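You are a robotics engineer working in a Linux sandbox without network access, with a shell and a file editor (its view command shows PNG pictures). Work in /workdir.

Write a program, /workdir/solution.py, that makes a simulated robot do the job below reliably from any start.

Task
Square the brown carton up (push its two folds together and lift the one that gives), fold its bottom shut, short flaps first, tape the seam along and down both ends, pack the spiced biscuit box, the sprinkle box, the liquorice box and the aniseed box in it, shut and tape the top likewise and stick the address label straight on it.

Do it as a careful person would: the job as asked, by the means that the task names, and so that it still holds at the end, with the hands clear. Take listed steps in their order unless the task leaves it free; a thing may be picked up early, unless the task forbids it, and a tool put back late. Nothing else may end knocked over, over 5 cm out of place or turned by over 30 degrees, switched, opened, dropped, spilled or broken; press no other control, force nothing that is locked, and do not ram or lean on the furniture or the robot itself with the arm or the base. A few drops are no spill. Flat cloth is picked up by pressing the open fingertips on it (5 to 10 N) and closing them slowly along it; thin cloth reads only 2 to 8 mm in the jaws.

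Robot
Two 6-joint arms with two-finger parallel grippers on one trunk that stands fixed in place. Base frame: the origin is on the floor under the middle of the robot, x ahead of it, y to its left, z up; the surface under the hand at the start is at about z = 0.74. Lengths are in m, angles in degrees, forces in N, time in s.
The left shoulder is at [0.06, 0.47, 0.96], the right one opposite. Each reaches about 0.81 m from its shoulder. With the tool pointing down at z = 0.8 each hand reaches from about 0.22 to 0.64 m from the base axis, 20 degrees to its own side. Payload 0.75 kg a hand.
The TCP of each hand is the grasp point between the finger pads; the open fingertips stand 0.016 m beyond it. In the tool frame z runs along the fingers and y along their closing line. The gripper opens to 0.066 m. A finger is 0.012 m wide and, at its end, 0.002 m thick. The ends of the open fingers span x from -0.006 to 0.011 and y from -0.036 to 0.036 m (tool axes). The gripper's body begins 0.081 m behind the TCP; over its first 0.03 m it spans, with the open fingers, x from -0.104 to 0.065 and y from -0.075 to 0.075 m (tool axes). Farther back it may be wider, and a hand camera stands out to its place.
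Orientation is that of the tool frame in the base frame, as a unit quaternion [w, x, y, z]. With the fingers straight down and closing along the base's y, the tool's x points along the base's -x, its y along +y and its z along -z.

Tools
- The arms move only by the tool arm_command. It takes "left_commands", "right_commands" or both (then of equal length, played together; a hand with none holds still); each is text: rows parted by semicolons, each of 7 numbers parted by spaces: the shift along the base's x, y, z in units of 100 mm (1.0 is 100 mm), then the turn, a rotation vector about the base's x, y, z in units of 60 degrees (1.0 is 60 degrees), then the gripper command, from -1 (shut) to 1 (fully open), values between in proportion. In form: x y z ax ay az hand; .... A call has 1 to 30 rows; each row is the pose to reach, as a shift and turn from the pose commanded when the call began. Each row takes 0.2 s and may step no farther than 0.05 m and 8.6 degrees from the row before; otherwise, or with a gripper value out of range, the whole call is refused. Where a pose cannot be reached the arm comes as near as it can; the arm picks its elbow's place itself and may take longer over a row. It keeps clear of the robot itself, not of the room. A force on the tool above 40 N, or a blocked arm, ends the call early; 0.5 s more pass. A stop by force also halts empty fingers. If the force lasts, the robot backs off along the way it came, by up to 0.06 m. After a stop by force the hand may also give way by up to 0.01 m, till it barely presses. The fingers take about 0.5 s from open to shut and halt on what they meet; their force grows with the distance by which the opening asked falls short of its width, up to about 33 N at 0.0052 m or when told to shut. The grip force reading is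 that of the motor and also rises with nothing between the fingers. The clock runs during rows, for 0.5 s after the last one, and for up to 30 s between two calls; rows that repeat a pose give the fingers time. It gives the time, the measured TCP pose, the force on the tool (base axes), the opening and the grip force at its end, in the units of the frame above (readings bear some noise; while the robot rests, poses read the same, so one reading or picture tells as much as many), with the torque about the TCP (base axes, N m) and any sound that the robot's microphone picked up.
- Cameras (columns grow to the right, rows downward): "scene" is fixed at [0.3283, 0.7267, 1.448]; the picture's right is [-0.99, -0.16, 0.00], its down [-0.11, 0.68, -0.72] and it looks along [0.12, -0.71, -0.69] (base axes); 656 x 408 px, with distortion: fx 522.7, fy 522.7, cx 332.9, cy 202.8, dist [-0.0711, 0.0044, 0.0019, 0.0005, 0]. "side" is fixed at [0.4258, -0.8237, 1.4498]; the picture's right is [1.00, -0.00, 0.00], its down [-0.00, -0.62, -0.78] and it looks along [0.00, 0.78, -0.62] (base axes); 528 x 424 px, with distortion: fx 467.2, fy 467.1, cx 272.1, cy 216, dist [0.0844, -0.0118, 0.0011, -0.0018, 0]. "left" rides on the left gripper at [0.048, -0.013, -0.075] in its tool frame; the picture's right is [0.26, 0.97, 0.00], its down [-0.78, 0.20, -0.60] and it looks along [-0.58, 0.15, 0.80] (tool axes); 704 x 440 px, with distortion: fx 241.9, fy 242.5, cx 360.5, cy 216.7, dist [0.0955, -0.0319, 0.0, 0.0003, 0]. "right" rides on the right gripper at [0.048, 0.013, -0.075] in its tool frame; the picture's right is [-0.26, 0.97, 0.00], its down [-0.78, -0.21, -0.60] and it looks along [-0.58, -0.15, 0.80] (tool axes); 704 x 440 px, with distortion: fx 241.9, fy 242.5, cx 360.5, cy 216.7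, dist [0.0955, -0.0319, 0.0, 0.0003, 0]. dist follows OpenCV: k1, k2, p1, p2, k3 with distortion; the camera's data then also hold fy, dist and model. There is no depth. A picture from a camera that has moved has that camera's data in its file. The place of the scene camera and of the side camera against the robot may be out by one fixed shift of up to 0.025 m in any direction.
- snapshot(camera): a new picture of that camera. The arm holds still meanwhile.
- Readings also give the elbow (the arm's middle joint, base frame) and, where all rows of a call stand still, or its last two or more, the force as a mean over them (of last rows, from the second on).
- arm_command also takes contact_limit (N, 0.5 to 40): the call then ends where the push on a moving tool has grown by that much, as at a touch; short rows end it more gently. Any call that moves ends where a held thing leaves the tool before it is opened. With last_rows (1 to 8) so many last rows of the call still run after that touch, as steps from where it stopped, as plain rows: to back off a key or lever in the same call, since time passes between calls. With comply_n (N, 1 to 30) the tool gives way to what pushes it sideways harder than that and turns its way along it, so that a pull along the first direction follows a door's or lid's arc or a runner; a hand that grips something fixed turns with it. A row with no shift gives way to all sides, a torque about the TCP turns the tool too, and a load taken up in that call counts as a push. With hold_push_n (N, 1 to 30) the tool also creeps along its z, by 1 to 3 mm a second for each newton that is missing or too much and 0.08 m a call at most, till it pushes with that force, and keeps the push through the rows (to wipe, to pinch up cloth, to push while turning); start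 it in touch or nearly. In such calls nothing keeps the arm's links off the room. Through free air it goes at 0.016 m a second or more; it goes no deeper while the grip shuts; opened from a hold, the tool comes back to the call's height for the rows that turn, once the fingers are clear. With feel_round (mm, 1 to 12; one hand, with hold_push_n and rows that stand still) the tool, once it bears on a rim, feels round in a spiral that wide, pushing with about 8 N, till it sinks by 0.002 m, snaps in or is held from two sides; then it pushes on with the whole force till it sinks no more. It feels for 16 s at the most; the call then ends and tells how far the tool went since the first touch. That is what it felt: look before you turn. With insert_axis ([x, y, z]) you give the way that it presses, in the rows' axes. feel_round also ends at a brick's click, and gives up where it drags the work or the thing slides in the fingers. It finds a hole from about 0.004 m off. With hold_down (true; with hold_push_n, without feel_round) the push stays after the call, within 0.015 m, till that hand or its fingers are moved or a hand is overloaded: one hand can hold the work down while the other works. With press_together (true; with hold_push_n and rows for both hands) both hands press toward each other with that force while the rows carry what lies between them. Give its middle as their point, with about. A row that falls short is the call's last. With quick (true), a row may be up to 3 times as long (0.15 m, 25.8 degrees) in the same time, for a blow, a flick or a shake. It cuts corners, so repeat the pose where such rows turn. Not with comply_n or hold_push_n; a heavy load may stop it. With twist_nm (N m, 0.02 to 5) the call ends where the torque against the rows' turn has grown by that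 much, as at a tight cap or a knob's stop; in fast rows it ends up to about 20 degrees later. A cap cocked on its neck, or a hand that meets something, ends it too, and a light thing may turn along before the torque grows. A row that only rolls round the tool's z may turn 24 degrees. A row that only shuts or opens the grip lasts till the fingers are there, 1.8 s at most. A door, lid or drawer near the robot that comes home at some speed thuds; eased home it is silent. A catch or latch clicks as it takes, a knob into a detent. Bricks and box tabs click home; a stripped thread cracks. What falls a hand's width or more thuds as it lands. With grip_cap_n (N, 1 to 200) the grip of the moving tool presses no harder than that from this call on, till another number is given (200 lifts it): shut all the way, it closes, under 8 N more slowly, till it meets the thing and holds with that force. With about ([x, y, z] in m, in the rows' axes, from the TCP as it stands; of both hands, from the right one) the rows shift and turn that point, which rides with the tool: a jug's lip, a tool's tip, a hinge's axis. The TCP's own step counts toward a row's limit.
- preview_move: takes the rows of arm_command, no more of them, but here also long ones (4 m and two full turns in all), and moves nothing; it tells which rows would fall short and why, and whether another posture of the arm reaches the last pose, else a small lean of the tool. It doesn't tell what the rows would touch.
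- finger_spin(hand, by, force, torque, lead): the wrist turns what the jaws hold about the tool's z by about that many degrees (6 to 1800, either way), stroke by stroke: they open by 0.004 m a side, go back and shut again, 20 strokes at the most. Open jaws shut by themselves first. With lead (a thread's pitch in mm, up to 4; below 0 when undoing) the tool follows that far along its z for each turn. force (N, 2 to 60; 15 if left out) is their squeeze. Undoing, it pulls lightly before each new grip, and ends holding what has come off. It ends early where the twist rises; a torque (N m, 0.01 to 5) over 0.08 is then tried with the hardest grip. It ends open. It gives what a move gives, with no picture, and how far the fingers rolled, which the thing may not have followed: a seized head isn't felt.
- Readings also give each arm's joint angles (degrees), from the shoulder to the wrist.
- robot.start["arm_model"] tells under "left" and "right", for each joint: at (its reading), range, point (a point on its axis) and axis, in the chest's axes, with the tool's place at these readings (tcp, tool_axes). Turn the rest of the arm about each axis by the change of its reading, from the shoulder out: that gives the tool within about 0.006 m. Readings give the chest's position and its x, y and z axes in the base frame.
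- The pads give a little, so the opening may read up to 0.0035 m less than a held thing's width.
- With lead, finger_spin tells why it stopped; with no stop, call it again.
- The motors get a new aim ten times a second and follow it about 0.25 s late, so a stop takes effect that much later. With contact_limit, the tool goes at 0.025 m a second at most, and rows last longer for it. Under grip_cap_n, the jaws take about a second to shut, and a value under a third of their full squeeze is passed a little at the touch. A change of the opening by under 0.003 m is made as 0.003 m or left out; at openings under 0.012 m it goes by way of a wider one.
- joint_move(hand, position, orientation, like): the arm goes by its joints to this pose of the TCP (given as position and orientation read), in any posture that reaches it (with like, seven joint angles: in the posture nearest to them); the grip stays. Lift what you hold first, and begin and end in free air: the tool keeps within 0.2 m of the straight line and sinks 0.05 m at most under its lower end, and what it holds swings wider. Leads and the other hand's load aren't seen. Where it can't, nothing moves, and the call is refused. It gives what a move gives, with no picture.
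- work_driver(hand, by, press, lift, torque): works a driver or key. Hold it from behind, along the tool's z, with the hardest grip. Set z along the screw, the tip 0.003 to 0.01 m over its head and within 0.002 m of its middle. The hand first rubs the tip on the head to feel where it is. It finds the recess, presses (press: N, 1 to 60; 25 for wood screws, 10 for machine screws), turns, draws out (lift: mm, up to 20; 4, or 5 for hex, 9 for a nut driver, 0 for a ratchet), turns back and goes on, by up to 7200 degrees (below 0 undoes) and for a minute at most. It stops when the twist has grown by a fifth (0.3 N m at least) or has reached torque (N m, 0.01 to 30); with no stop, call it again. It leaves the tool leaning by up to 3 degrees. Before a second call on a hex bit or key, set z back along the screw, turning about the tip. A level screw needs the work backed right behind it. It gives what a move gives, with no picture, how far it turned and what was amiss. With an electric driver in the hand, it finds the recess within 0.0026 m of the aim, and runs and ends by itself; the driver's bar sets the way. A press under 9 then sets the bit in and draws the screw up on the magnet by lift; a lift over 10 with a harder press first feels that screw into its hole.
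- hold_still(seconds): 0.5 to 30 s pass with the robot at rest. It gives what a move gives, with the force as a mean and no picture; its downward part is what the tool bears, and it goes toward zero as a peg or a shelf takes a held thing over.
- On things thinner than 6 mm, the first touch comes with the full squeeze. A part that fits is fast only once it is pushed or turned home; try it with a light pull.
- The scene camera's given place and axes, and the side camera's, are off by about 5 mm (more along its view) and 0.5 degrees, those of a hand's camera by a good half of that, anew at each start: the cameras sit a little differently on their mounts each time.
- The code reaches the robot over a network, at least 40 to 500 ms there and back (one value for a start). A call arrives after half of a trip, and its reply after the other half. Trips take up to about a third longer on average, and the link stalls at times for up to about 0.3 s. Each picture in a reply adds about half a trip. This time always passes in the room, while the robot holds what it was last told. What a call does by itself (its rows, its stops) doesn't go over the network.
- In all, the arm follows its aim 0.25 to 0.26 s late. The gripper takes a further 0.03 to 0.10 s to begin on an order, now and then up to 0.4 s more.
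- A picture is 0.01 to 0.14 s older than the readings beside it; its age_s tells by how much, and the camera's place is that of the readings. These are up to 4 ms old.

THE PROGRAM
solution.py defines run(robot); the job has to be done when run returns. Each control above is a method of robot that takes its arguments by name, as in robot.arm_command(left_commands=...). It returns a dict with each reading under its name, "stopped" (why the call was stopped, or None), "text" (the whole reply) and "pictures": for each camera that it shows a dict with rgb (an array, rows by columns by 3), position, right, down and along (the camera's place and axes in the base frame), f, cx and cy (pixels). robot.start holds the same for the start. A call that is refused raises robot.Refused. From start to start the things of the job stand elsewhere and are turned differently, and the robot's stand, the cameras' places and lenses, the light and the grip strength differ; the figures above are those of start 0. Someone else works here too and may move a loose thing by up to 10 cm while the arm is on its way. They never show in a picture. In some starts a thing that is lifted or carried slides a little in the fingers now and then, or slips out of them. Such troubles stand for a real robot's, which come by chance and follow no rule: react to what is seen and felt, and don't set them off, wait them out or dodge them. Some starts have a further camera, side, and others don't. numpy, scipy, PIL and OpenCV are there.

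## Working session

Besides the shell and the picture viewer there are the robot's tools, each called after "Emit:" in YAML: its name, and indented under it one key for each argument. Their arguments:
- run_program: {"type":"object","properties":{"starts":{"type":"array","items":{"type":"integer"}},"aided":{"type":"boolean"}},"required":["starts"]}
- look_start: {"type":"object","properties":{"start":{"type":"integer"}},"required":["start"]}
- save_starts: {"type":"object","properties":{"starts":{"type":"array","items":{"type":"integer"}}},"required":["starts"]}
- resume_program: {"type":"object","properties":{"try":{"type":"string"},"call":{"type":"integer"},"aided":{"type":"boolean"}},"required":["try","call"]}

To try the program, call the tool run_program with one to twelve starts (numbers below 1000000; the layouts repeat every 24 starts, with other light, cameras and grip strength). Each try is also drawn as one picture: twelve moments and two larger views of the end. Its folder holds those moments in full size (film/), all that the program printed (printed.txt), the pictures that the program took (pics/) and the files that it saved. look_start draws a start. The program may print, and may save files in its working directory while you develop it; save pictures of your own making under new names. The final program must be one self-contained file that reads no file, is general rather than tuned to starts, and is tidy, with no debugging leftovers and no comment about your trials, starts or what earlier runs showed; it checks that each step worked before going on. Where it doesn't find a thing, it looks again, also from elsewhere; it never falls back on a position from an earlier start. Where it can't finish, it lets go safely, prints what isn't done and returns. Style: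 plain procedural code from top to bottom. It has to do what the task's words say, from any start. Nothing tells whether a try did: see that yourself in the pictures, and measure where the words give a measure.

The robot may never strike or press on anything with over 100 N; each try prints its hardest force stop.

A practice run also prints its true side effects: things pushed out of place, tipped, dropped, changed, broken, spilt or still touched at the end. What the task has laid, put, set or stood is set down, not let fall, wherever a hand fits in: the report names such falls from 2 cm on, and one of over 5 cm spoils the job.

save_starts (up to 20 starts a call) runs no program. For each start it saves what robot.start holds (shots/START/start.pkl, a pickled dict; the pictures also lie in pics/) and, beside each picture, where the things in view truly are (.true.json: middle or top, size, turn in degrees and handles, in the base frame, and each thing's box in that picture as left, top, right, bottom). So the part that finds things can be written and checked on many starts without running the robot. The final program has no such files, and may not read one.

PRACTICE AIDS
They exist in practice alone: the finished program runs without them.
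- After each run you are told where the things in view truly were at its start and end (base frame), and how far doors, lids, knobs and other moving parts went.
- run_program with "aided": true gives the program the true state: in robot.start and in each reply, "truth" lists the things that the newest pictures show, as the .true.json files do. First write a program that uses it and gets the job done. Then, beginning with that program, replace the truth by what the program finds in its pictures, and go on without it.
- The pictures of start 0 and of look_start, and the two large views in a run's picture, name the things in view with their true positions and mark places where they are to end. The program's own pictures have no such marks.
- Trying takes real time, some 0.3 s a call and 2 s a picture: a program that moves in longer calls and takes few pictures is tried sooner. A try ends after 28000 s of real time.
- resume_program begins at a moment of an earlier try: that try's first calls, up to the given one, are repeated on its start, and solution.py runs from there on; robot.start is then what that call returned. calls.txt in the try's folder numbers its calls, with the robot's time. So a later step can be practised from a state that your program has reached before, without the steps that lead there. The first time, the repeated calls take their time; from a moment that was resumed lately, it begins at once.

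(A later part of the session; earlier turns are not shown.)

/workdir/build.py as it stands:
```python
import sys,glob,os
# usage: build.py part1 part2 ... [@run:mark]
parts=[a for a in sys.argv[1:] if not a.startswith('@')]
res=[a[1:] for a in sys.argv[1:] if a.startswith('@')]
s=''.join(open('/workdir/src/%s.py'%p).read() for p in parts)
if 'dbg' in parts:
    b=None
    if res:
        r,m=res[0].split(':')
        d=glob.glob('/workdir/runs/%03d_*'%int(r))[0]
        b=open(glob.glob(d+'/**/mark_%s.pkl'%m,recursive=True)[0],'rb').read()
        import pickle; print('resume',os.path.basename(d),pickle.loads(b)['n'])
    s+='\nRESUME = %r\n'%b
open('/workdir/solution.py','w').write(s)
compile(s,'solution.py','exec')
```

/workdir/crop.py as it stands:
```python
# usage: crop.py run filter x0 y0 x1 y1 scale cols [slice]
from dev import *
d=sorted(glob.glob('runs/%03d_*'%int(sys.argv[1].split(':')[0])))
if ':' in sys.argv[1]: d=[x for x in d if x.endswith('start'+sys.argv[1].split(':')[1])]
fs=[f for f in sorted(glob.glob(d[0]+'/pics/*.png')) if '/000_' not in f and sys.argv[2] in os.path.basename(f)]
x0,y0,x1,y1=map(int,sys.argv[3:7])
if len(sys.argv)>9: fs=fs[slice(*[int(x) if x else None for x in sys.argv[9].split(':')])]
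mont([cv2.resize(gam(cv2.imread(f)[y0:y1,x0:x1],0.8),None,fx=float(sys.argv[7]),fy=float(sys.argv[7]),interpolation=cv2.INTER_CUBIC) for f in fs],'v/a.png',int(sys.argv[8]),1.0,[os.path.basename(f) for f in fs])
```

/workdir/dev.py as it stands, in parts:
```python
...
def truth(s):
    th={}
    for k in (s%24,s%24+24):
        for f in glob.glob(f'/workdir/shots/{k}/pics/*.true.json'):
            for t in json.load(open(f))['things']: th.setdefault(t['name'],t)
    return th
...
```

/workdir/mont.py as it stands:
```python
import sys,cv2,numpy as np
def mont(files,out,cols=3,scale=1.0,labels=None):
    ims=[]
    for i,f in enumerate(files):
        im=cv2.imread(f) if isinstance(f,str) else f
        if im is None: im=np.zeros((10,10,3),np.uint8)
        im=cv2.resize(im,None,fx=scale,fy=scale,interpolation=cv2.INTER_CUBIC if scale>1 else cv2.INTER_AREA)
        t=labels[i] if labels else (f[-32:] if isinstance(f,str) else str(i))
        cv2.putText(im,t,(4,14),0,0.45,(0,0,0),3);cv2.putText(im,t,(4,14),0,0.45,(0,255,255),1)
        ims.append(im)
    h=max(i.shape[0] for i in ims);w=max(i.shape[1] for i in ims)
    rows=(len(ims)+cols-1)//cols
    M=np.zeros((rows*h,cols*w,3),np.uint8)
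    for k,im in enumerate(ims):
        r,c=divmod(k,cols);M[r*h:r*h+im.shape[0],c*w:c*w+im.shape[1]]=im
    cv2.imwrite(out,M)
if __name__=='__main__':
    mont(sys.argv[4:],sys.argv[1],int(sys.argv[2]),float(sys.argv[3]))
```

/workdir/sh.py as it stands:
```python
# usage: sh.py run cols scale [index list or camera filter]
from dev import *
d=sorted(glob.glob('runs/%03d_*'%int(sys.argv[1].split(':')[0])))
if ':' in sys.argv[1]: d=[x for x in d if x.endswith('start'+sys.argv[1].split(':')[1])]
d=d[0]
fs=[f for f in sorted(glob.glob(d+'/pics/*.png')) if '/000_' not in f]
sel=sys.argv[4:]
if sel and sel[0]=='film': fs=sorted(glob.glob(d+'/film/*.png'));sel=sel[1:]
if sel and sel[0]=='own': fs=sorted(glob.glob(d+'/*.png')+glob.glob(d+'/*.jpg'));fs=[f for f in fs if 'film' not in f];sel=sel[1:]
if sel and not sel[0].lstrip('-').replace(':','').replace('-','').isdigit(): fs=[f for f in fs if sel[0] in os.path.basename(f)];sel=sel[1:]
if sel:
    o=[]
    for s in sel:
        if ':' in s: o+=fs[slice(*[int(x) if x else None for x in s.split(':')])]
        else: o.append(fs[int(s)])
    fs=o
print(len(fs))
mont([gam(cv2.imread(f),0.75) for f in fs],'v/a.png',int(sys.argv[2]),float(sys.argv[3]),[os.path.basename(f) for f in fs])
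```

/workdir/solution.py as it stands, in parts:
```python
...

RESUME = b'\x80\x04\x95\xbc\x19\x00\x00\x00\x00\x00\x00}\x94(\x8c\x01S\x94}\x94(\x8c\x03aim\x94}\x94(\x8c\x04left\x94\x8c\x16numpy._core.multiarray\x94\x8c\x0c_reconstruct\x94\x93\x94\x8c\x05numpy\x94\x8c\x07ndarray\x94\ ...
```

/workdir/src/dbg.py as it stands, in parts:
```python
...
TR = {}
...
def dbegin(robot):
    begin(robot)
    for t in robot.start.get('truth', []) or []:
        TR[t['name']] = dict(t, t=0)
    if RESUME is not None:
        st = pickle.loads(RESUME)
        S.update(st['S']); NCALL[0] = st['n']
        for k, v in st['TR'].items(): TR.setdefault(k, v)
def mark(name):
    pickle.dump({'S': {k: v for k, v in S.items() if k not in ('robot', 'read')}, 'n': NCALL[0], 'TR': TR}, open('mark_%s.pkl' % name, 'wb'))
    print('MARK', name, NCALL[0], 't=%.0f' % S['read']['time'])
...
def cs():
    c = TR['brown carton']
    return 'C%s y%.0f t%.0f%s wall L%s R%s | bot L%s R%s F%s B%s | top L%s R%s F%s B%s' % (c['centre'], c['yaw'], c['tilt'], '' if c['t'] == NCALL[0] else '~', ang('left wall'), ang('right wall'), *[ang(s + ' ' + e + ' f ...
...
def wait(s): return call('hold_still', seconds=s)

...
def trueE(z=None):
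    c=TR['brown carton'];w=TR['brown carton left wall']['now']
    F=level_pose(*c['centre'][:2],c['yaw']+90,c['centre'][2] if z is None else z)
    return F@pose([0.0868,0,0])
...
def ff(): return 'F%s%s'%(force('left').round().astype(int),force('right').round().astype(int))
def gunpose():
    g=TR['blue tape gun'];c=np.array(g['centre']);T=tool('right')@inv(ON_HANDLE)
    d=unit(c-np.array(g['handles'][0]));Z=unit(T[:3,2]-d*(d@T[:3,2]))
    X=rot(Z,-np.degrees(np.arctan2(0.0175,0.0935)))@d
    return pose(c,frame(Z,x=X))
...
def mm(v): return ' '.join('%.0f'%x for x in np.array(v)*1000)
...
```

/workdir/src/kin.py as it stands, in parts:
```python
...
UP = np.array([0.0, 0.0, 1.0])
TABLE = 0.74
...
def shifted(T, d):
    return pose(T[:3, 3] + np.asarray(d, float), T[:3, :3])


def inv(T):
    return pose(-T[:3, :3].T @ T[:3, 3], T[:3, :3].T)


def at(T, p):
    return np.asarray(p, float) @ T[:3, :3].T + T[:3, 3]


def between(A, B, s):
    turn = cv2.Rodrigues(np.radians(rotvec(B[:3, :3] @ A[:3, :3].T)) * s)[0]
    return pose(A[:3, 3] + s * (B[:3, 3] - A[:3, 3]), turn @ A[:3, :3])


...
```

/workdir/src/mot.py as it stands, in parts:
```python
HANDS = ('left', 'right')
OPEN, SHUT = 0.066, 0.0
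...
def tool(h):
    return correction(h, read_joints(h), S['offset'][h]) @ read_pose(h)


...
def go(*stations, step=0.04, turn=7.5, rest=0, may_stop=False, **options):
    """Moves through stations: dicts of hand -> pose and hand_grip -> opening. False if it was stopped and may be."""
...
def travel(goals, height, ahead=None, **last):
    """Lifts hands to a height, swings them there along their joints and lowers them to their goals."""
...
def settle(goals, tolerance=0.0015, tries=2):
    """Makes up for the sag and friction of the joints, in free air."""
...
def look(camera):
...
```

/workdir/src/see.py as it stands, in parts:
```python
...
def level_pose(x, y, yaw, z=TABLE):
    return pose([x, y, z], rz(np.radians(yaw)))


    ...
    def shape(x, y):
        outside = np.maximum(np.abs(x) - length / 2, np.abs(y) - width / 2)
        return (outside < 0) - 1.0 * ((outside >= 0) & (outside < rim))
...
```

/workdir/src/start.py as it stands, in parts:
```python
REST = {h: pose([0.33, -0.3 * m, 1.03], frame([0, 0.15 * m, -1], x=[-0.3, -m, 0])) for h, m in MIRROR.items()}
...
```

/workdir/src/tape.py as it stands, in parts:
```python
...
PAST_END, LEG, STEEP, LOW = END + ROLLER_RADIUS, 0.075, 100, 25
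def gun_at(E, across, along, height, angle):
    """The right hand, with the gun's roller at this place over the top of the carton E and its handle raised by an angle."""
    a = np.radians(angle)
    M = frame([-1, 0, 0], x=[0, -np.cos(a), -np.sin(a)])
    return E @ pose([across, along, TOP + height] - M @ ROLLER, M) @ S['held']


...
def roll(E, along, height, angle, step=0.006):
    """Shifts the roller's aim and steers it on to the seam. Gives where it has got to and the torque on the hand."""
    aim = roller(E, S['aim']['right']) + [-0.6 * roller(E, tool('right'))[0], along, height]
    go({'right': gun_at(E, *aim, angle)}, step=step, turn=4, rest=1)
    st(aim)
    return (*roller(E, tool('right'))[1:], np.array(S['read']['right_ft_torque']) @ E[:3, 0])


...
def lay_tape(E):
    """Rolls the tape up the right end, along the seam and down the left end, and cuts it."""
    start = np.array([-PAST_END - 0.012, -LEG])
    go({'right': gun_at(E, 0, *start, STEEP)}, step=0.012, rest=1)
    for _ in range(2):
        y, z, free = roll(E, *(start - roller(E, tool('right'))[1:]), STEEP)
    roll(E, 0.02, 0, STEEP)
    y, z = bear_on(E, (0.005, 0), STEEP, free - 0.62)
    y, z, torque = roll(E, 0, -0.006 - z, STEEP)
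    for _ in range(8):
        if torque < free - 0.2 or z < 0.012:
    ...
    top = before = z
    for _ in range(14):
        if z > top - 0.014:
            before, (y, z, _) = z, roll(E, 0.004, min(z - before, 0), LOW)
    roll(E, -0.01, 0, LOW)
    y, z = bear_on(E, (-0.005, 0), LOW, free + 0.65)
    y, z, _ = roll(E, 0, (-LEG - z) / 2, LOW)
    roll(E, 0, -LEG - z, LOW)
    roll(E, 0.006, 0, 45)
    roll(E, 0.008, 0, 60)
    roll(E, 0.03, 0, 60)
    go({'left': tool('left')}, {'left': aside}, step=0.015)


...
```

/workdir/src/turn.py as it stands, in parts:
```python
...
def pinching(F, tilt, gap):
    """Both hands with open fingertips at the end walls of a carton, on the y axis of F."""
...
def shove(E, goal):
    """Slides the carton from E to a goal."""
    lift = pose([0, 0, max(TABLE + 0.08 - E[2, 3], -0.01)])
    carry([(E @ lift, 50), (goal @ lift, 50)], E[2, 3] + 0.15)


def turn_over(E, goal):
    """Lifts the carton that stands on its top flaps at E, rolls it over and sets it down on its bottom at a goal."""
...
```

View /workdir/v/a.png

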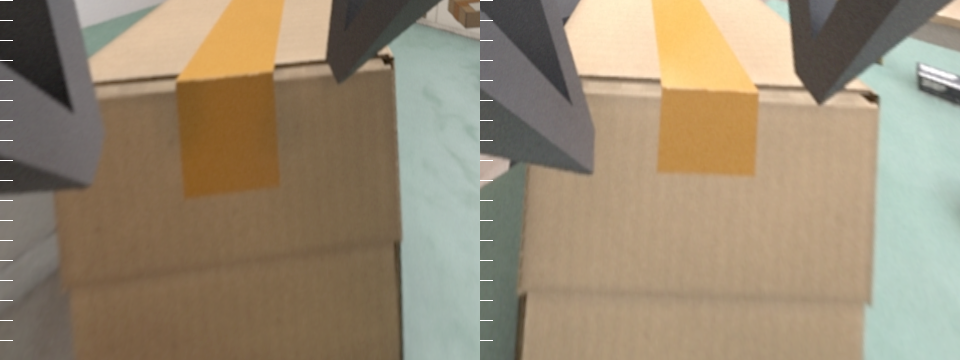

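```bash
cd /workdir && python3 - <<'E'
s=open('src/tape.py').read()
old=s[s.index("    roll(E, 0.006, 0, 45)"):s.index("    go({'left': tool('left')}, {'left': aside}")]
new='''    roll(E, 0.004, 0.022, LOW + 5)
    for angle in (38, 45, 52):
        roll(E, 0, 0.001, angle)
    roll(E, 0.04, 0.005, angle)
    go({'right': gun_at(E, 0, PAST_END + 0.06, 0.06, angle)}, step=0.02)
'''
s=s.replace(old,new).replace("start = np.array([-PAST_END - 0.012, -LEG])","start = np.array([-PAST_END - 0.012, -LEG - 0.004])")
open('src/tape.py','w').write(s)
E
cat > src/e3.py <<'E'
def run(robot):
    dbegin(robot)
    E=trueE(TABLE+0.1365)
    shove(E,level_pose(0.37,-0.03,0,TABLE+0.1365))
    travel(REST,1.05);print(cs());mark('back')
    turn_over(trueE(TABLE+0.1365),level_pose(0.37,0.03,0,TABLE+0.0525))
    print(cs())
    travel(REST,1.05);print(cs());mark('turned')
E
python3 build.py kin cam mot see dbg start sq stand flap turn tape e3 @77:taped; cat dev.py | head -60; cat > lay.py <<'E'
from dev import *
im=np.full((1000,1400,3),255,np.uint8)
def px(p): return (int(700-p[1]*1000),int(950-p[0]*1000))
col={'spiced biscuit box':(0,0,255),'sprinkle box':(0,200,220),'liquorice box':(0,0,0),'aniseed box':(255,80,0),'blue tape gun':(200,0,200),'label feeder':(0,150,0)}
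for k in range(-7,8): cv2.line(im,px((0,k/10)),px((0.95,k/10)),(220,220,220));cv2.putText(im,str(k/10),px((0.02,k/10)),0,0.5,(0,0,0))
for k in range(10): cv2.line(im,px((k/10,-0.7)),px((k/10,0.7)),(220,220,220));cv2.putText(im,str(k/10),px((k/10,0.69)),0,0.5,(0,0,0))
for s in range(24):
    t=truth(s)
    for n,c in col.items():
        if n not in t: continue
        o=t[n];a=np.radians(o['yaw']);R=np.array([[np.cos(a),-np.sin(a)],[np.sin(a),np.cos(a)]])
        P=[np.array(o['centre'][:2])+R@(np.array(o['size'][:2])*k/2) for k in ([1,1],[1,-1],[-1,-1],[-1,1])]
        cv2.polylines(im,[np.array([px(p) for p in P])],True,c);cv2.putText(im,str(s),px(o['centre']),0,0.4,c)
cv2.imwrite('v/b.png',im[100:])
E
python3 lay.py
```

```text
resume 077_start18 179
import sys,json,glob,pickle,os,re
import numpy as np, cv2
exec(open('/workdir/src/kin.py').read()+open('/workdir/src/cam.py').read())
from mont import mont
np.set_printoptions(precision=4,suppress=True,linewidth=200)
def loadview(f):
    p=json.load(open(f[:-4]+'.json')); p['rgb']=cv2.imread(f)[:,:,::-1]
    return make_view(p)
def ortho(v,T,xr,yr,res,z=0):
    xs=np.arange(xr[0],xr[1],res);ys=np.arange(yr[1],yr[0],-res)
    X,Y=np.meshgrid(xs,ys);P=at(T,np.stack([X,Y,0*X+z],-1))
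    return sample(v['rgb'],project(v,P))
def grid(im,xr,yr,res,step=0.02):
    im=im.copy()
    for x in np.arange(np.ceil(xr[0]/step)*step,xr[1],step):
        u=int(round((x-xr[0])/res)); im[::4,min(u,im.shape[1]-1)]=(255,255,255); cv2.putText(im,'%d'%round(x*1000),(u+2,im.shape[0]-4),0,0.4,(255,255,0),1)
    for y in np.arange(np.ceil(yr[0]/step)*step,yr[1],step):
        u=int(round((yr[1]-y)/res)); im[min(u,im.shape[0]-1),::4]=(255,255,255); cv2.putText(im,'%d'%round(y*1000),(2,u-2),0,0.4,(255,255,0),1)
    return im
def gam(im,g=0.6): return (255*(im/255.)**g).astype('uint8')
def truth(s):
    th={}
    for k in (s%24,s%24+24):
        for f in glob.glob(f'/workdir/shots/{k}/pics/*.true.json'):
            for t in json.load(open(f))['things']: th.setdefault(t['name'],t)
    return th
def startviews(s):
    d=pickle.load(open(f'/workdir/shots/{s}/start.pkl','rb'))
    return {c:make_view(p) for c,p in d['pictures'].items()}
def scatter(series,out,cols=3,size=(380,260)):
    ims=[]
    for name,x,y in series:
        im=np.full((size[1],size[0],3),255,np.uint8);x=np.array(x,float);y=np.array(y,float)
        x0,x1,y0,y1=x.min(),x.max()+1e-9,y.min(),y.max()+1e-9
        f=lambda a,b:(int(20+(a-x0)/(x1-x0)*(size[0]-40)),int(size[1]-20-(b-y0)/(y1-y0)*(size[1]-45)))
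        cv2.line(im,f(x0,0),f(x1,0),(200,200,200));cv2.line(im,f(0,y0),f(0,y1),(200,200,200))
        for a,b in zip(x,y): cv2.circle(im,f(a,b),2,(200,0,0),-1)
        cv2.putText(im,'x %.3g..%.3g  y %.3g..%.3g'%(x0,x1,y0,y1),(4,size[1]-4),0,0.4,(0,0,0),1)
        ims.append(im)
    mont(ims,out,cols,1.0,[s[0] for s in series])
def flat_lines(C):
    L=[]
    def rect(x0,x1,y0,y1,z0,z1):
        P=[[x0,y0,z0],[x1,y0,z0],[x1,y1,z1],[x0,y1,z1]]
        for i in range(4): L.append(at(C,np.linspace(P[i],P[(i+1)%4],30)))
    rect(-0.0505,0.0505,0.12,-0.05,0.007,0.013);rect(-0.0505,0.0505,-0.05,-0.29,0.0135,0.0135)
    for s in (1,-1):
        rect(s*0.0505,s*0.134,0.117,-0.047,0.007,0.013);rect(s*0.0505,s*0.138,-0.053,-0.287,0.0135,0.0135)
    return L
def draw(v,L,col=(255,0,0),im=None,T=None,sc=1):
    im=cv2.resize(v['rgb'],None,fx=sc,fy=sc,interpolation=cv2.INTER_CUBIC) if im is None else im
    for l in L:
        p=(project(v,l,T)+0.5)*sc-0.5
        for a,b in zip(p[:-1],p[1:]):
            if np.isfinite(a).all() and np.isfinite(b).all() and np.abs([a,b]).max()<5000: cv2.line(im,tuple(np.round(a*16).astype(int)),tuple(np.round(b*16).astype(int)),col,1,cv2.LINE_AA,4)
    return im
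```

Emit:
resume_program:
  try: "077_start18"
  call: 179
  aided: true

```text
start 18: the program crashed; ended at 426 s after 11 calls; force stops 1, the hardest at 46 N; side effects: parcel right is still touched; parcel left is still touched; parcel right bottom is still touched; picture: runs/078_start18/film.png
truly, at the start (base frame, m): brown carton middle [0.45, 0.035, 0.742], turned -90.0 degrees; spiced biscuit box middle [0.371, 0.256, 0.76], turned 163.0 degrees; brown carton inside top [0.405, 0.035, 0.828], turned -90.0 degrees; sprinkle box middle [0.468, 0.392, 0.76], turned 17.0 degrees; liquorice box middle [0.609, 0.355, 0.755], turned 0.0 degrees; aniseed box middle [0.637, 0.107, 0.756], turned -41.0 degrees; address label middle [0.665, -0.32, 0.815], turned -90.0 degrees; brown carton front bottom flap middle [0.356, 0.035, 0.742], turned to 0.0 degrees (shut 90.0, open 0.0); brown carton back bottom flap middle [0.356, -0.135, 0.752], turned to 0.0 degrees (shut 90.0, open 0.0); brown carton left bottom flap middle [0.36, 0.07, 0.749], turned to 0.0 degrees (shut 90.0, open 0.0); brown carton right bottom flap middle [0.36, -0.17, 0.745], turned to -0.0 degrees (shut 90.0, open 0.0); brown carton back wall middle [0.45, -0.135, 0.752], turned to 178.0 degrees (shut 90.0, open 0.0); brown carton left wall middle [0.45, 0.07, 0.749], turned to 2.0 degrees (shut 90.0, open 0.0); brown carton right wall middle [0.45, -0.17, 0.745], turned to 2.0 degrees (shut 90.0, open 0.0); brown carton left top flap middle [0.54, 0.07, 0.749], turned to 0.0 degrees (shut 90.0, open 0.0); brown carton front top flap middle [0.544, 0.035, 0.742], turned to 0.0 degrees (shut 90.0, open 0.0)
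truly, at the end (base frame, m): brown carton middle [0.316, 0.016, 0.876], turned -87.0 degrees; spiced biscuit box middle [0.371, 0.256, 0.76], turned 163.0 degrees; brown carton inside top [0.402, 0.02, 0.921], turned -87.0 degrees; sprinkle box middle [0.468, 0.392, 0.76], turned 17.0 degrees; liquorice box middle [0.609, 0.355, 0.755], turned 0.0 degrees; aniseed box middle [0.639, 0.107, 0.756], turned -42.0 degrees; address label middle [0.665, -0.32, 0.815], turned -90.0 degrees; brown carton left wall middle [0.396, 0.142, 0.876], turned to 89.8 degrees (shut 90.0, open 0.0); brown carton right wall middle [0.409, -0.102, 0.876], turned to 89.8 degrees (shut 90.0, open 0.0); brown carton right bottom flap middle [0.407, -0.058, 0.923], turned to 89.9 degrees (shut 90.0, open 0.0); brown carton left bottom flap middle [0.398, 0.099, 0.923], turned to 89.9 degrees (shut 90.0, open 0.0); brown carton left top flap middle [0.396, 0.141, 0.786], turned to 1.4 degrees (shut 90.0, open 0.0); brown carton right top flap middle [0.409, -0.102, 0.786], turned to -1.1 degrees (shut 90.0, open 0.0); brown carton front bottom flap middle [0.359, 0.018, 0.927], turned to 90.2 degrees (shut 90.0, open 0.0); brown carton back bottom flap middle [0.446, 0.022, 0.926], turned to 90.2 degrees (shut 90.0, open 0.0); brown carton back wall middle [0.489, 0.025, 0.876], turned to 90.2 degrees (shut 90.0, open 0.0)
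truly, parts that move: brown carton front bottom flap turns from 90 (shut) to 0 (open) degrees: 0 at the start, 0 to 90.3 on the way, 90.2 at the end; brown carton back bottom flap turns from 90 (shut) to 0 (open) degrees: 0 at the start, 0 to 90.3 on the way, 90.2 at the end; brown carton left bottom flap turns from 90 (shut) to 0 (open) degrees: 0 at the start, 0 to 90 on the way, 89.9 at the end; brown carton right bottom flap turns from 90 (shut) to 0 (open) degrees: -0 at the start, -0 to 95.5 on the way, 89.9 at the end; brown carton back wall turns from 90 (shut) to 0 (open) degrees: 178 at the start, 90.2 to 178 on the way, 90.2 at the end; brown carton left wall turns from 90 (shut) to 0 (open) degrees: 2 at the start, 2 to 89.8 on the way, 89.8 at the end; brown carton right wall turns from 90 (shut) to 0 (open) degrees: 2 at the start, 2 to 89.8 on the way, 89.8 at the end; brown carton left top flap turns from 90 (shut) to 0 (open) degrees: 0 at the start, 0 to 1.5 on the way, 1.4 at the end
pinched C[0.327, -0.155, 0.876] y-46 t90 w90 L90 R90 F90 B90 F[-9 13  1][16 -3 -1]
carried C[0.209, -0.032, 0.871] y-89 t88 w90 L90 R90 F90~ B90 F[-5 14  1][  7 -10  -3]
C[0.209, -0.032, 0.871] y-89 t88 wall L90 R90 | bot L90 R90 F90 B90 | top L0.4~ R-0.1 F0.6~ B1.2~
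MARK back 185 t=406
pinched C[0.209, -0.031, 0.871] y-89 t88 w90 L90 R90 F90 B90 F[-3 23  3][ -5 -24   1]
  STOP 190 stopped in row 6 (right hand): the force on the tool passed its limit at 46 N (the readings are from after the stop); the commanded pose is now the measured one
Traceback (most recent call last):
  File "solution.py", line 1046, in run
    turn_over(trueE(TABLE+0.1365),level_pose(0.37,0.03,0,TABLE+0.0525))
    ~~~~~~~~~^^^^^^^^^^^^^^^^^^^^^^^^^^^^^^^^^^^^^^^^^^^^^^^^^^^^^^^^^^
  File "solution.py", line 925, in turn_over
    carry(way + [(shifted(end, -0.003 * UP), 25)], E[2, 3] + 0.12)
    ~~~~~^^^^^^^^^^^^^^^^^^^^^^^^^^^^^^^^^^^^^^^^^^^^^^^^^^^^^^^^^
  File "solution.py", line 906, in carry
    go(*stations[1:], step=0.015, turn=6, rest=2)
    ~~^^^^^^^^^^^^^^^^^^^^^^^^^^^^^^^^^^^^^^^^^^^
  File "solution.py", line 299, in go
    raise RuntimeError('a move was cut short: %s' % (S['read']['stopped'] or 'out of reach'))
RuntimeError: a move was cut short: stopped in row 6 (right hand): the force on the tool passed its limit at 46 N (the readings are from after the stop); the commanded pose is now the measured one
```

View /workdir/v/b.png

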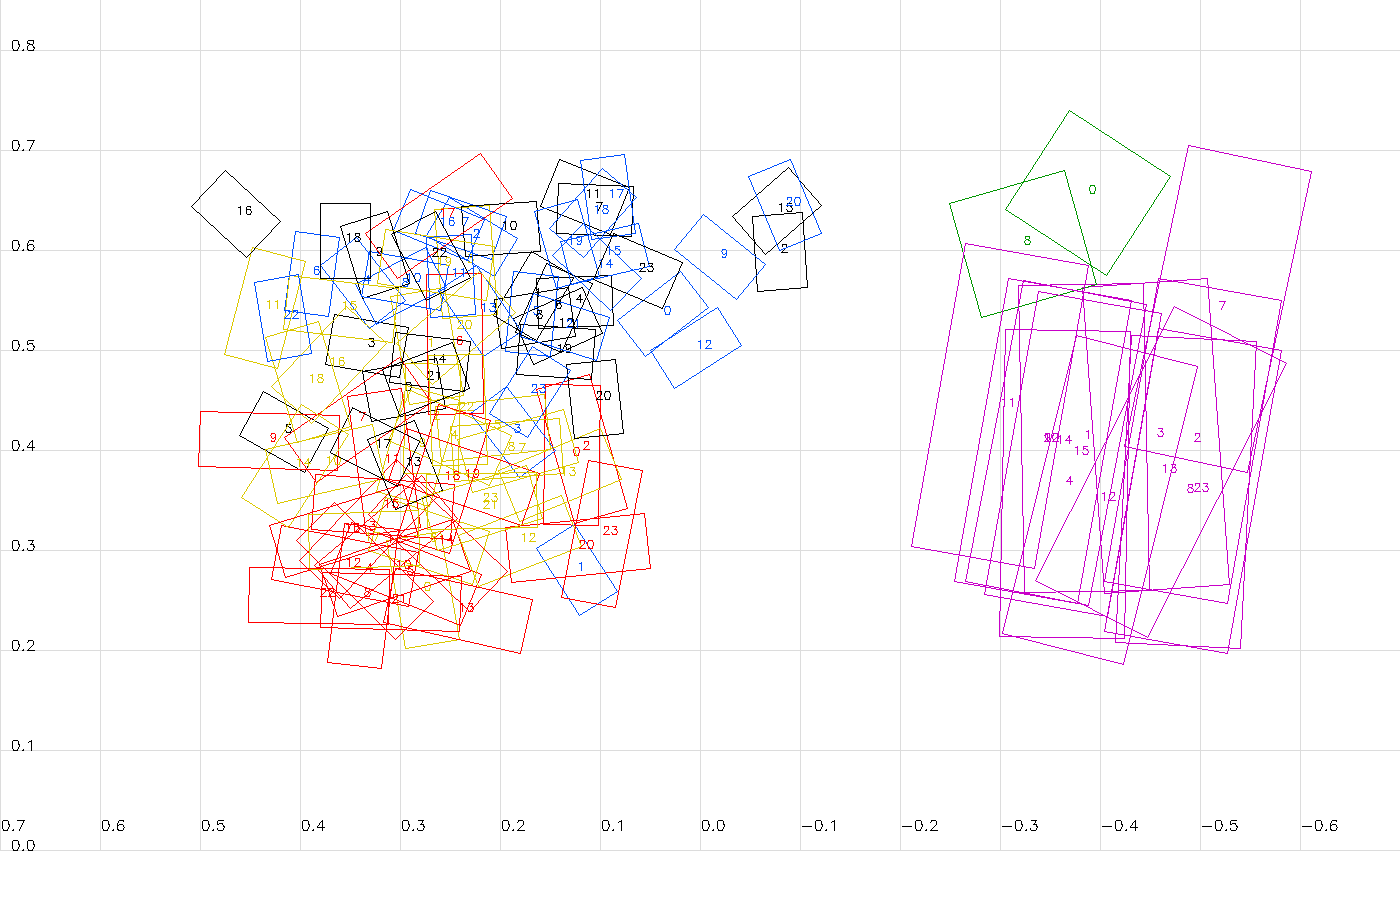

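```bash
cd /workdir && python3 sh.py 78 3 0.75 film 2:11; cat runs/078_start18/calls.txt | tail -12 | tr '\n' ';'
```

```text
9
179 390.1 s arm_command;180 394.9 s arm_command;181 396.1 s arm_command;182 398.2 s arm_command;183 401.2 s arm_command;184 403.0 s arm_command;185 406.5 s arm_command;186 413.3 s arm_command;187 414.8 s arm_command;188 416.7 s arm_command;189 423.6 s arm_command;190 425.4 s arm_command;
```

View /workdir/v/a.png

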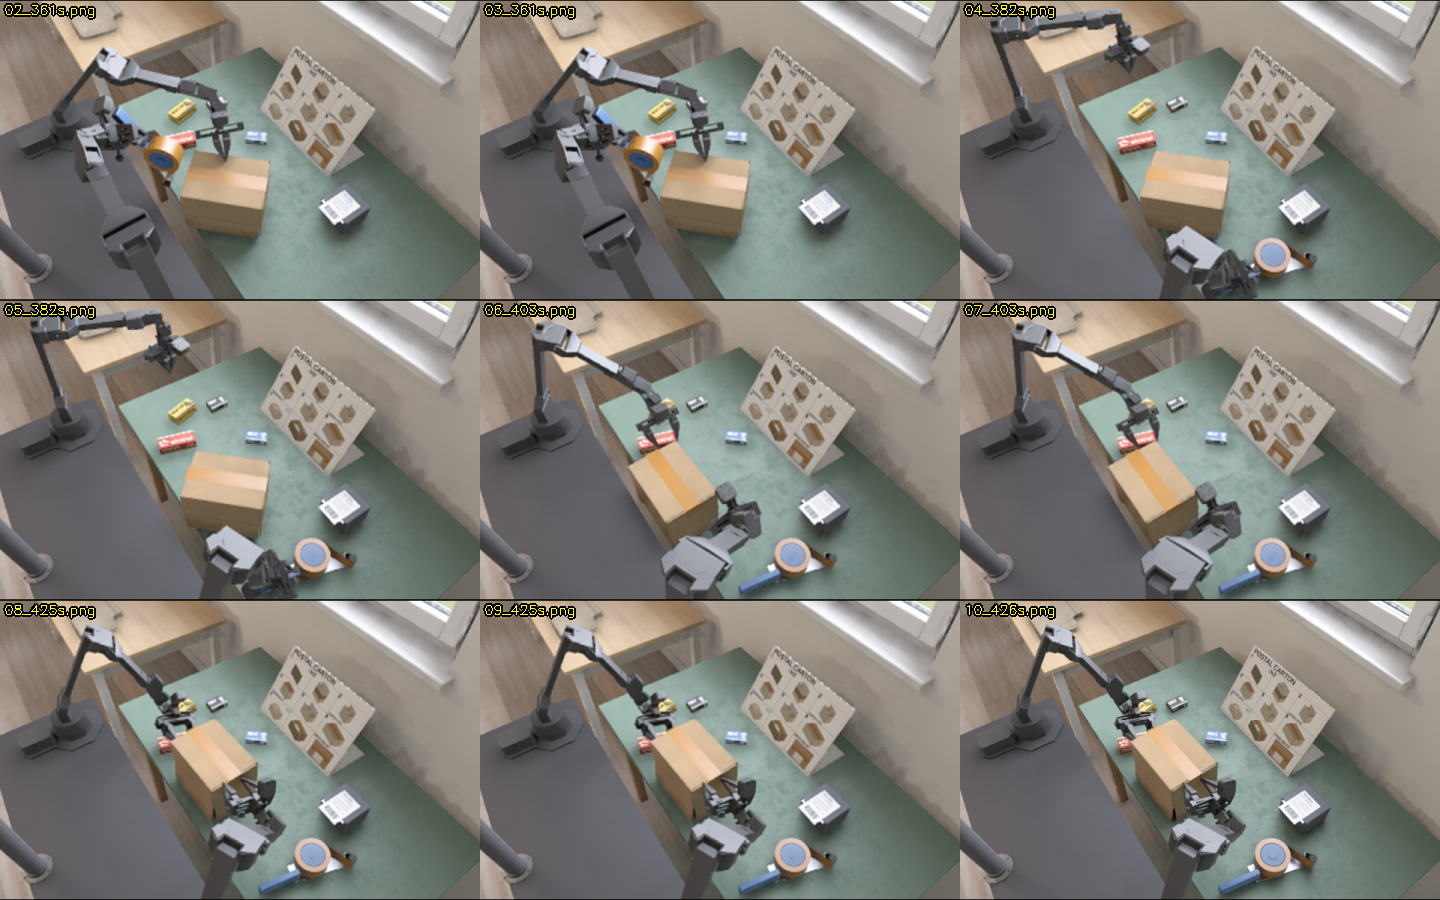

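```bash
cd /workdir && cat > src/e3.py <<'E'
def ps(n):
    E=trueE();c=TR['brown carton']
    print(n,mm(E[:3,3]),c['yaw']+90,c['tilt'],'|',*[mm(at(inv(E),at(tool(h),[0,s*0.033,0.016])))+',' for h in HANDS for s in (1,-1)],ff())
def run(robot):
    dbegin(robot)
    E=trueE(TABLE+0.1265);G=level_pose(0.37,-0.03,0,TABLE+0.1265)
    stations=[pinching(between(E,G,s),50,-0.018) for s in np.linspace(0,1,7)]
    travel(pinching(E,50,0.035),1.03,{h: [s[h] for s in stations] for h in HANDS}, left_grip=OPEN, right_grip=OPEN)
    settle(pinching(E,50,0.035),0.003);ps('pre')
    go(pinching(E,50,0.01),dict(stations[0],step=0.007),rest=1);ps('pinch');look('scene');look('left')
    for s in stations[1:]:
        go(s,step=0.015,turn=6);ps('')
    look('scene')
E
python3 build.py kin cam mot see dbg start sq stand flap turn tape e3 @77:taped
```

```text
resume 077_start18 179
```

Emit:
resume_program:
  try: "077_start18"
  call: 179
  aided: true

```text
start 18: the program ran to its end; ended at 407 s after 12 calls; force stops 0; side effects: parcel right is still touched; parcel left is still touched; picture: runs/079_start18/film.png
truly, at the start (base frame, m): brown carton middle [0.45, 0.035, 0.742], turned -90.0 degrees; spiced biscuit box middle [0.371, 0.256, 0.76], turned 163.0 degrees; brown carton inside top [0.405, 0.035, 0.828], turned -90.0 degrees; sprinkle box middle [0.468, 0.392, 0.76], turned 17.0 degrees; liquorice box middle [0.609, 0.355, 0.755], turned 0.0 degrees; aniseed box middle [0.637, 0.107, 0.756], turned -41.0 degrees; address label middle [0.665, -0.32, 0.815], turned -90.0 degrees; brown carton front bottom flap middle [0.356, 0.035, 0.742], turned to 0.0 degrees (shut 90.0, open 0.0); brown carton back bottom flap middle [0.356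, -0.135, 0.752], turned to 0.0 degrees (shut 90.0, open 0.0); brown carton left bottom flap middle [0.36, 0.07, 0.749], turned to 0.0 degrees (shut 90.0, open 0.0); brown carton right bottom flap middle [0.36, -0.17, 0.745], turned to -0.0 degrees (shut 90.0, open 0.0); brown carton back wall middle [0.45, -0.135, 0.752], turned to 178.0 degrees (shut 90.0, open 0.0); brown carton left wall middle [0.45, 0.07, 0.749], turned to 2.0 degrees (shut 90.0, open 0.0); brown carton right wall middle [0.45, -0.17, 0.745], turned to 2.0 degrees (shut 90.0, open 0.0); brown carton left top flap middle [0.54, 0.07, 0.749], turned to 0.0 degrees (shut 90.0, open 0.0); brown carton front top flap middle [0.544, 0.035, 0.742], turned to 0.0 degrees (shut 90.0, open 0.0)
truly, at the end (base frame, m): brown carton middle [0.206, -0.032, 0.871], turned -89.0 degrees; spiced biscuit box middle [0.371, 0.256, 0.76], turned 163.0 degrees; brown carton inside top [0.291, -0.031, 0.918], turned -89.0 degrees; sprinkle box middle [0.468, 0.392, 0.76], turned 17.0 degrees; liquorice box middle [0.609, 0.355, 0.755], turned 0.0 degrees; aniseed box middle [0.639, 0.107, 0.756], turned -42.0 degrees; address label middle [0.665, -0.32, 0.815], turned -90.0 degrees; brown carton right wall middle [0.295, -0.153, 0.874], turned to 89.8 degrees (shut 90.0, open 0.0); brown carton left wall middle [0.291, 0.091, 0.874], turned to 89.8 degrees (shut 90.0, open 0.0); brown carton right bottom flap middle [0.293, -0.11, 0.92], turned to 90.0 degrees (shut 90.0, open 0.0); brown carton left bottom flap middle [0.29, 0.048, 0.92], turned to 90.0 degrees (shut 90.0, open 0.0); brown carton right top flap middle [0.298, -0.153, 0.784], turned to -0.0 degrees (shut 90.0, open 0.0); brown carton left top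 flap middle [0.294, 0.091, 0.784], turned to 0.1 degrees (shut 90.0, open 0.0); brown carton back wall middle [0.379, -0.03, 0.877], turned to 90.2 degrees (shut 90.0, open 0.0); brown carton back bottom flap middle [0.335, -0.03, 0.926], turned to 90.2 degrees (shut 90.0, open 0.0); brown carton back top flap middle [0.382, -0.03, 0.783], turned to 1.2 degrees (shut 90.0, open 0.0)
truly, parts that move: brown carton front bottom flap turns from 90 (shut) to 0 (open) degrees: 0 at the start, 0 to 90.2 on the way, 90.2 at the end; brown carton back bottom flap turns from 90 (shut) to 0 (open) degrees: 0 at the start, 0 to 90.3 on the way, 90.2 at the end; brown carton left bottom flap turns from 90 (shut) to 0 (open) degrees: 0 at the start, 0 to 90 on the way, 90 at the end; brown carton right bottom flap turns from 90 (shut) to 0 (open) degrees: -0 at the start, -0 to 90 on the way, 90 at the end; brown carton back wall turns from 90 (shut) to 0 (open) degrees: 178 at the start, 90.2 to 178 on the way, 90.2 at the end; brown carton left wall turns from 90 (shut) to 0 (open) degrees: 2 at the start, 2 to 89.8 on the way, 89.8 at the end; brown carton right wall turns from 90 (shut) to 0 (open) degrees: 2 at the start, 2 to 89.8 on the way, 89.8 at the end; brown carton left top flap turns from 90 (shut) to 0 (open) degrees: 0 at the start, 0 to 0.1 on the way, 0.1 at the end
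pre 383 -91 876 46.0 90 | 33 161 -13, -33 161 -13, -32 -161 -11, 34 -161 -11, F[ 0 -2  2][-7 -2  0]
pinch 389 -95 876 44.0 90 | 22 126 -17, -44 125 -18, -36 -126 -18, 30 -127 -19, F[-9 13  1][16 -3 -1]
 380 -96 876 37.0 90 | 36 126 -21, -29 125 -21, -23 -126 -19, 43 -127 -19, F[-4  0 -2][13 -6 -2]
 361 -93 876 30.0 90 | 59 124 -19, -7 124 -20, -3 -128 -19, 63 -130 -19, F[-2  1 -1][11 -6 -2]
 343 -85 877 22.0 90 | 75 125 -21, 9 124 -21, 15 -128 -20, 81 -129 -19, F[ 0  3 -2][ 9 -7 -2]
 326 -74 876 17.0 90 | 94 123 -19, 28 125 -19, 25 -127 -18, 91 -131 -17, F[-4 11  1][ 9 -9 -1]
 307 -54 871 9.0 88 | 110 124 -13, 44 125 -13, 41 -127 -13, 107 -130 -12, F[-7 13  3][ 7 -8 -2]
 293 -30 871 1.0 88 | 123 124 -13, 57 124 -14, 53 -127 -13, 119 -130 -13, F[-5 13  2][  4 -10  -3]
```

```bash
cd /workdir && python3 crop.py 79 scene 170 130 470 370 2.3 2; cp v/a.png v/b.png; python3 sh.py 79 1 1 left; python3 -c "
import cv2,numpy as np
a=cv2.imread('v/a.png');b=cv2.imread('v/b.png')
c=np.zeros((a.shape[0]+b.shape[0],max(a.shape[1],b.shape[1]),3),'uint8');c[:b.shape[0],:b.shape[1]]=b;c[b.shape[0]:,:a.shape[1]]=a;cv2.imwrite('v/a.png',c)"; grep -h "pinched\|carried" runs/06[34]*/printed.txt | cut -c1-140
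```

```text
1
pinched C[0.275, -0.125, 0.876] y-75 t90 w90 L87 R87 F44 B47 F[-8 18  1][  4 -12  -1]
carried C[0.349, -0.163, 0.876] y-46 t90 w90 L87 R87 F44 B47~ F[-8 13  1][-2 -9  0]
```

View /workdir/v/a.png

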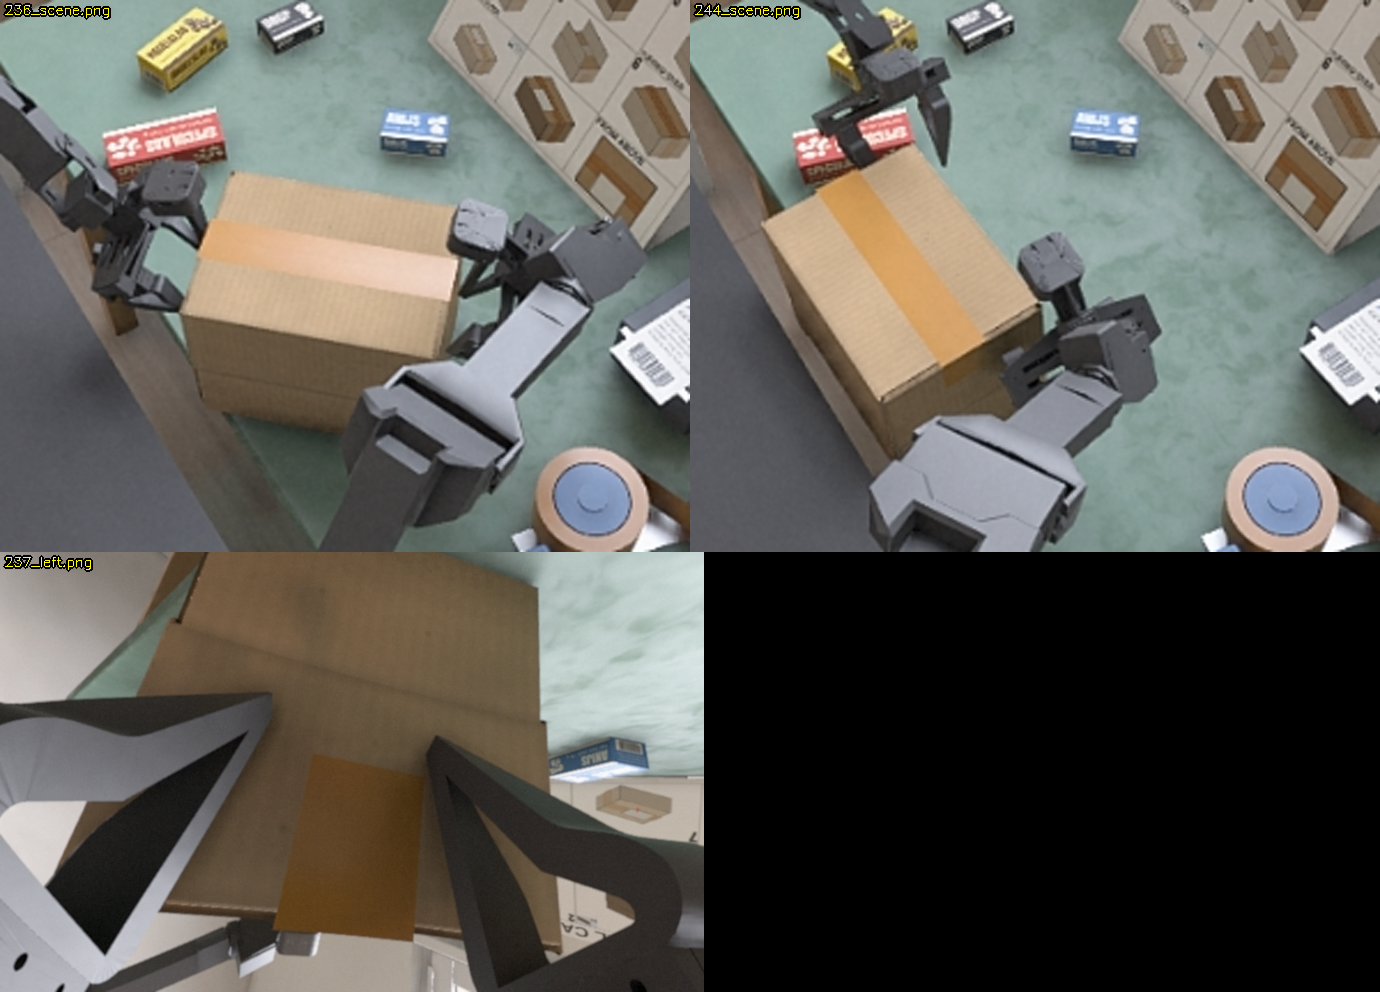

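```bash
cd /workdir && cat > src/e3.py <<'E'
def ps(n):
    E=trueE();c=TR['brown carton']
    print(n,mm(E[:3,3]),c['yaw']+90,c['tilt'],'|',*[mm(at(inv(E),at(tool(h),[0,s*0.033,0.016])))+',' for h in HANDS for s in (1,-1)],ff())
def run(robot):
    dbegin(robot)
    E=trueE(TABLE+0.1265)
    travel(pinching(E,50,0.035),1.03, left_grip=OPEN, right_grip=OPEN)
    settle(pinching(E,50,0.035),0.003);ps('pre')
    for tilt,sq in ((50,-0.018),(25,-0.018),(25,-0.03)):
        E=trueE(TABLE+0.1265)
        go(pinching(E,tilt,0.02),pinching(E,tilt,0.01),dict(pinching(E,tilt,sq),step=0.007),rest=1);ps('pinch')
        go(pinching(shifted(E,0.04*UP),tilt,sq),step=0.01,rest=1);ps('up')
        wait(3);ps('wait')
        go(pinching(E,tilt,sq),step=0.01,rest=1);ps('down')
        go(pinching(E,tilt,0.02),step=0.01)
E
python3 build.py kin cam mot see dbg start sq stand flap turn tape e3 @77:taped
```

```text
resume 077_start18 179
```

Emit:
resume_program:
  try: "077_start18"
  call: 179
  aided: true

```text
start 18: the program ran to its end; ended at 431 s after 17 calls; force stops 0; side effects: none; picture: runs/080_start18/film.png
truly, at the start (base frame, m): brown carton middle [0.45, 0.035, 0.742], turned -90.0 degrees; spiced biscuit box middle [0.371, 0.256, 0.76], turned 163.0 degrees; brown carton inside top [0.405, 0.035, 0.828], turned -90.0 degrees; sprinkle box middle [0.468, 0.392, 0.76], turned 17.0 degrees; liquorice box middle [0.609, 0.355, 0.755], turned 0.0 degrees; aniseed box middle [0.637, 0.107, 0.756], turned -41.0 degrees; address label middle [0.665, -0.32, 0.815], turned -90.0 degrees; brown carton front bottom flap middle [0.356, 0.035, 0.742], turned to 0.0 degrees (shut 90.0, open 0.0); brown carton back bottom flap middle [0.356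, -0.135, 0.752], turned to 0.0 degrees (shut 90.0, open 0.0); brown carton left bottom flap middle [0.36, 0.07, 0.749], turned to 0.0 degrees (shut 90.0, open 0.0); brown carton right bottom flap middle [0.36, -0.17, 0.745], turned to -0.0 degrees (shut 90.0, open 0.0); brown carton back wall middle [0.45, -0.135, 0.752], turned to 178.0 degrees (shut 90.0, open 0.0); brown carton left wall middle [0.45, 0.07, 0.749], turned to 2.0 degrees (shut 90.0, open 0.0); brown carton right wall middle [0.45, -0.17, 0.745], turned to 2.0 degrees (shut 90.0, open 0.0); brown carton left top flap middle [0.54, 0.07, 0.749], turned to 0.0 degrees (shut 90.0, open 0.0); brown carton front top flap middle [0.544, 0.035, 0.742], turned to 0.0 degrees (shut 90.0, open 0.0)
truly, at the end (base frame, m): brown carton middle [0.334, -0.15, 0.876], turned -47.0 degrees; spiced biscuit box middle [0.371, 0.256, 0.76], turned 163.0 degrees; brown carton inside top [0.398, -0.091, 0.921], turned -47.0 degrees; sprinkle box middle [0.468, 0.392, 0.76], turned 17.0 degrees; liquorice box middle [0.609, 0.355, 0.755], turned 0.0 degrees; aniseed box middle [0.639, 0.107, 0.756], turned -42.0 degrees; address label middle [0.665, -0.32, 0.815], turned -90.0 degrees; brown carton right wall middle [0.481, -0.18, 0.876], turned to 89.8 degrees (shut 90.0, open 0.0); brown carton left wall middle [0.315, -0.002, 0.876], turned to 89.8 degrees (shut 90.0, open 0.0); brown carton right top flap middle [0.481, -0.18, 0.787], turned to 0.0 degrees (shut 90.0, open 0.0); brown carton left top flap middle [0.315, -0.002, 0.787], turned to -0.0 degrees (shut 90.0, open 0.0); brown carton right bottom flap middle [0.452, -0.148, 0.923], turned to 89.9 degrees (shut 90.0, open 0.0); brown carton left bottom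 flap middle [0.344, -0.033, 0.923], turned to 89.9 degrees (shut 90.0, open 0.0); brown carton front bottom flap middle [0.366, -0.12, 0.927], turned to 90.1 degrees (shut 90.0, open 0.0); brown carton back bottom flap middle [0.43, -0.061, 0.927], turned to 90.2 degrees (shut 90.0, open 0.0); brown carton back wall middle [0.462, -0.032, 0.876], turned to 90.2 degrees (shut 90.0, open 0.0)
truly, parts that move: brown carton front bottom flap turns from 90 (shut) to 0 (open) degrees: 0 at the start, 0 to 90.2 on the way, 90.1 at the end; brown carton back bottom flap turns from 90 (shut) to 0 (open) degrees: 0 at the start, 0 to 90.3 on the way, 90.2 at the end; brown carton left bottom flap turns from 90 (shut) to 0 (open) degrees: 0 at the start, 0 to 90 on the way, 89.9 at the end; brown carton right bottom flap turns from 90 (shut) to 0 (open) degrees: -0 at the start, -0 to 90 on the way, 89.9 at the end; brown carton back wall turns from 90 (shut) to 0 (open) degrees: 178 at the start, 90.2 to 178 on the way, 90.2 at the end; brown carton left wall turns from 90 (shut) to 0 (open) degrees: 2 at the start, 2 to 89.8 on the way, 89.8 at the end; brown carton right wall turns from 90 (shut) to 0 (open) degrees: 2 at the start, 2 to 89.8 on the way, 89.8 at the end; brown carton left top flap turns from 90 (shut) to 0 (open) degrees: 0 at the start, 0 to 0 on the way, -0 at the end
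pre 383 -91 876 46.0 90 | 33 161 -12, -33 161 -12, -33 -162 -12, 33 -162 -12, F[ 0 -2  2][-7 -3  1]
pinch 388 -94 876 45.0 90 | 24 124 -18, -42 124 -19, -38 -128 -18, 28 -129 -18, F[-9 14  1][16 -4 -1]
up 390 -95 876 45.0 90 | 23 125 17, -43 125 16, -39 -127 21, 27 -129 21, F[-6  8 -3][ 6 -7 -3]
wait 390 -96 876 45.0 90 | 23 125 18, -43 125 18, -38 -127 22, 28 -128 22, F[-8  8 -3][ 8 -6 -2]
down 392 -97 876 45.0 90 | 20 125 -13, -46 124 -13, -38 -127 -13, 28 -129 -13, F[-6  4  3][ 7 -6  2]
pinch 395 -97 876 43.0 90 | 18 125 -20, -48 124 -20, -38 -126 -17, 28 -127 -18, F[-10  15   2][15 -6 -2]
up 395 -97 876 43.0 90 | 18 124 21, -48 124 21, -38 -126 20, 28 -127 19, F[-7  6 -4][ 5 -7 -3]
wait 395 -97 876 43.0 90 | 18 124 22, -48 124 22, -37 -126 21, 29 -128 21, F[-7  8 -3][ 8 -8 -3]
down 396 -98 876 43.0 90 | 18 125 -18, -48 124 -18, -38 -126 -14, 28 -127 -14, F[-6  6  3][ 9 -8  2]
pinch 404 -101 876 41.0 90 | 10 125 -24, -56 124 -24, -36 -126 -19, 30 -128 -19, F[-14  19   2][ 21 -10  -2]
up 405 -102 877 41.0 90 | 9 124 10, -57 124 9, -36 -126 18, 30 -128 18, F[-12  14  -5][ 11 -14  -3]
wait 406 -103 877 41.0 90 | 9 125 11, -57 124 11, -36 -126 19, 30 -127 19, F[-13  14  -4][ 12 -13  -2]
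down 407 -104 877 41.0 90 | 8 125 -23, -58 124 -23, -37 -126 -14, 29 -128 -14, F[-11  11   3][ 11 -13   1]
```

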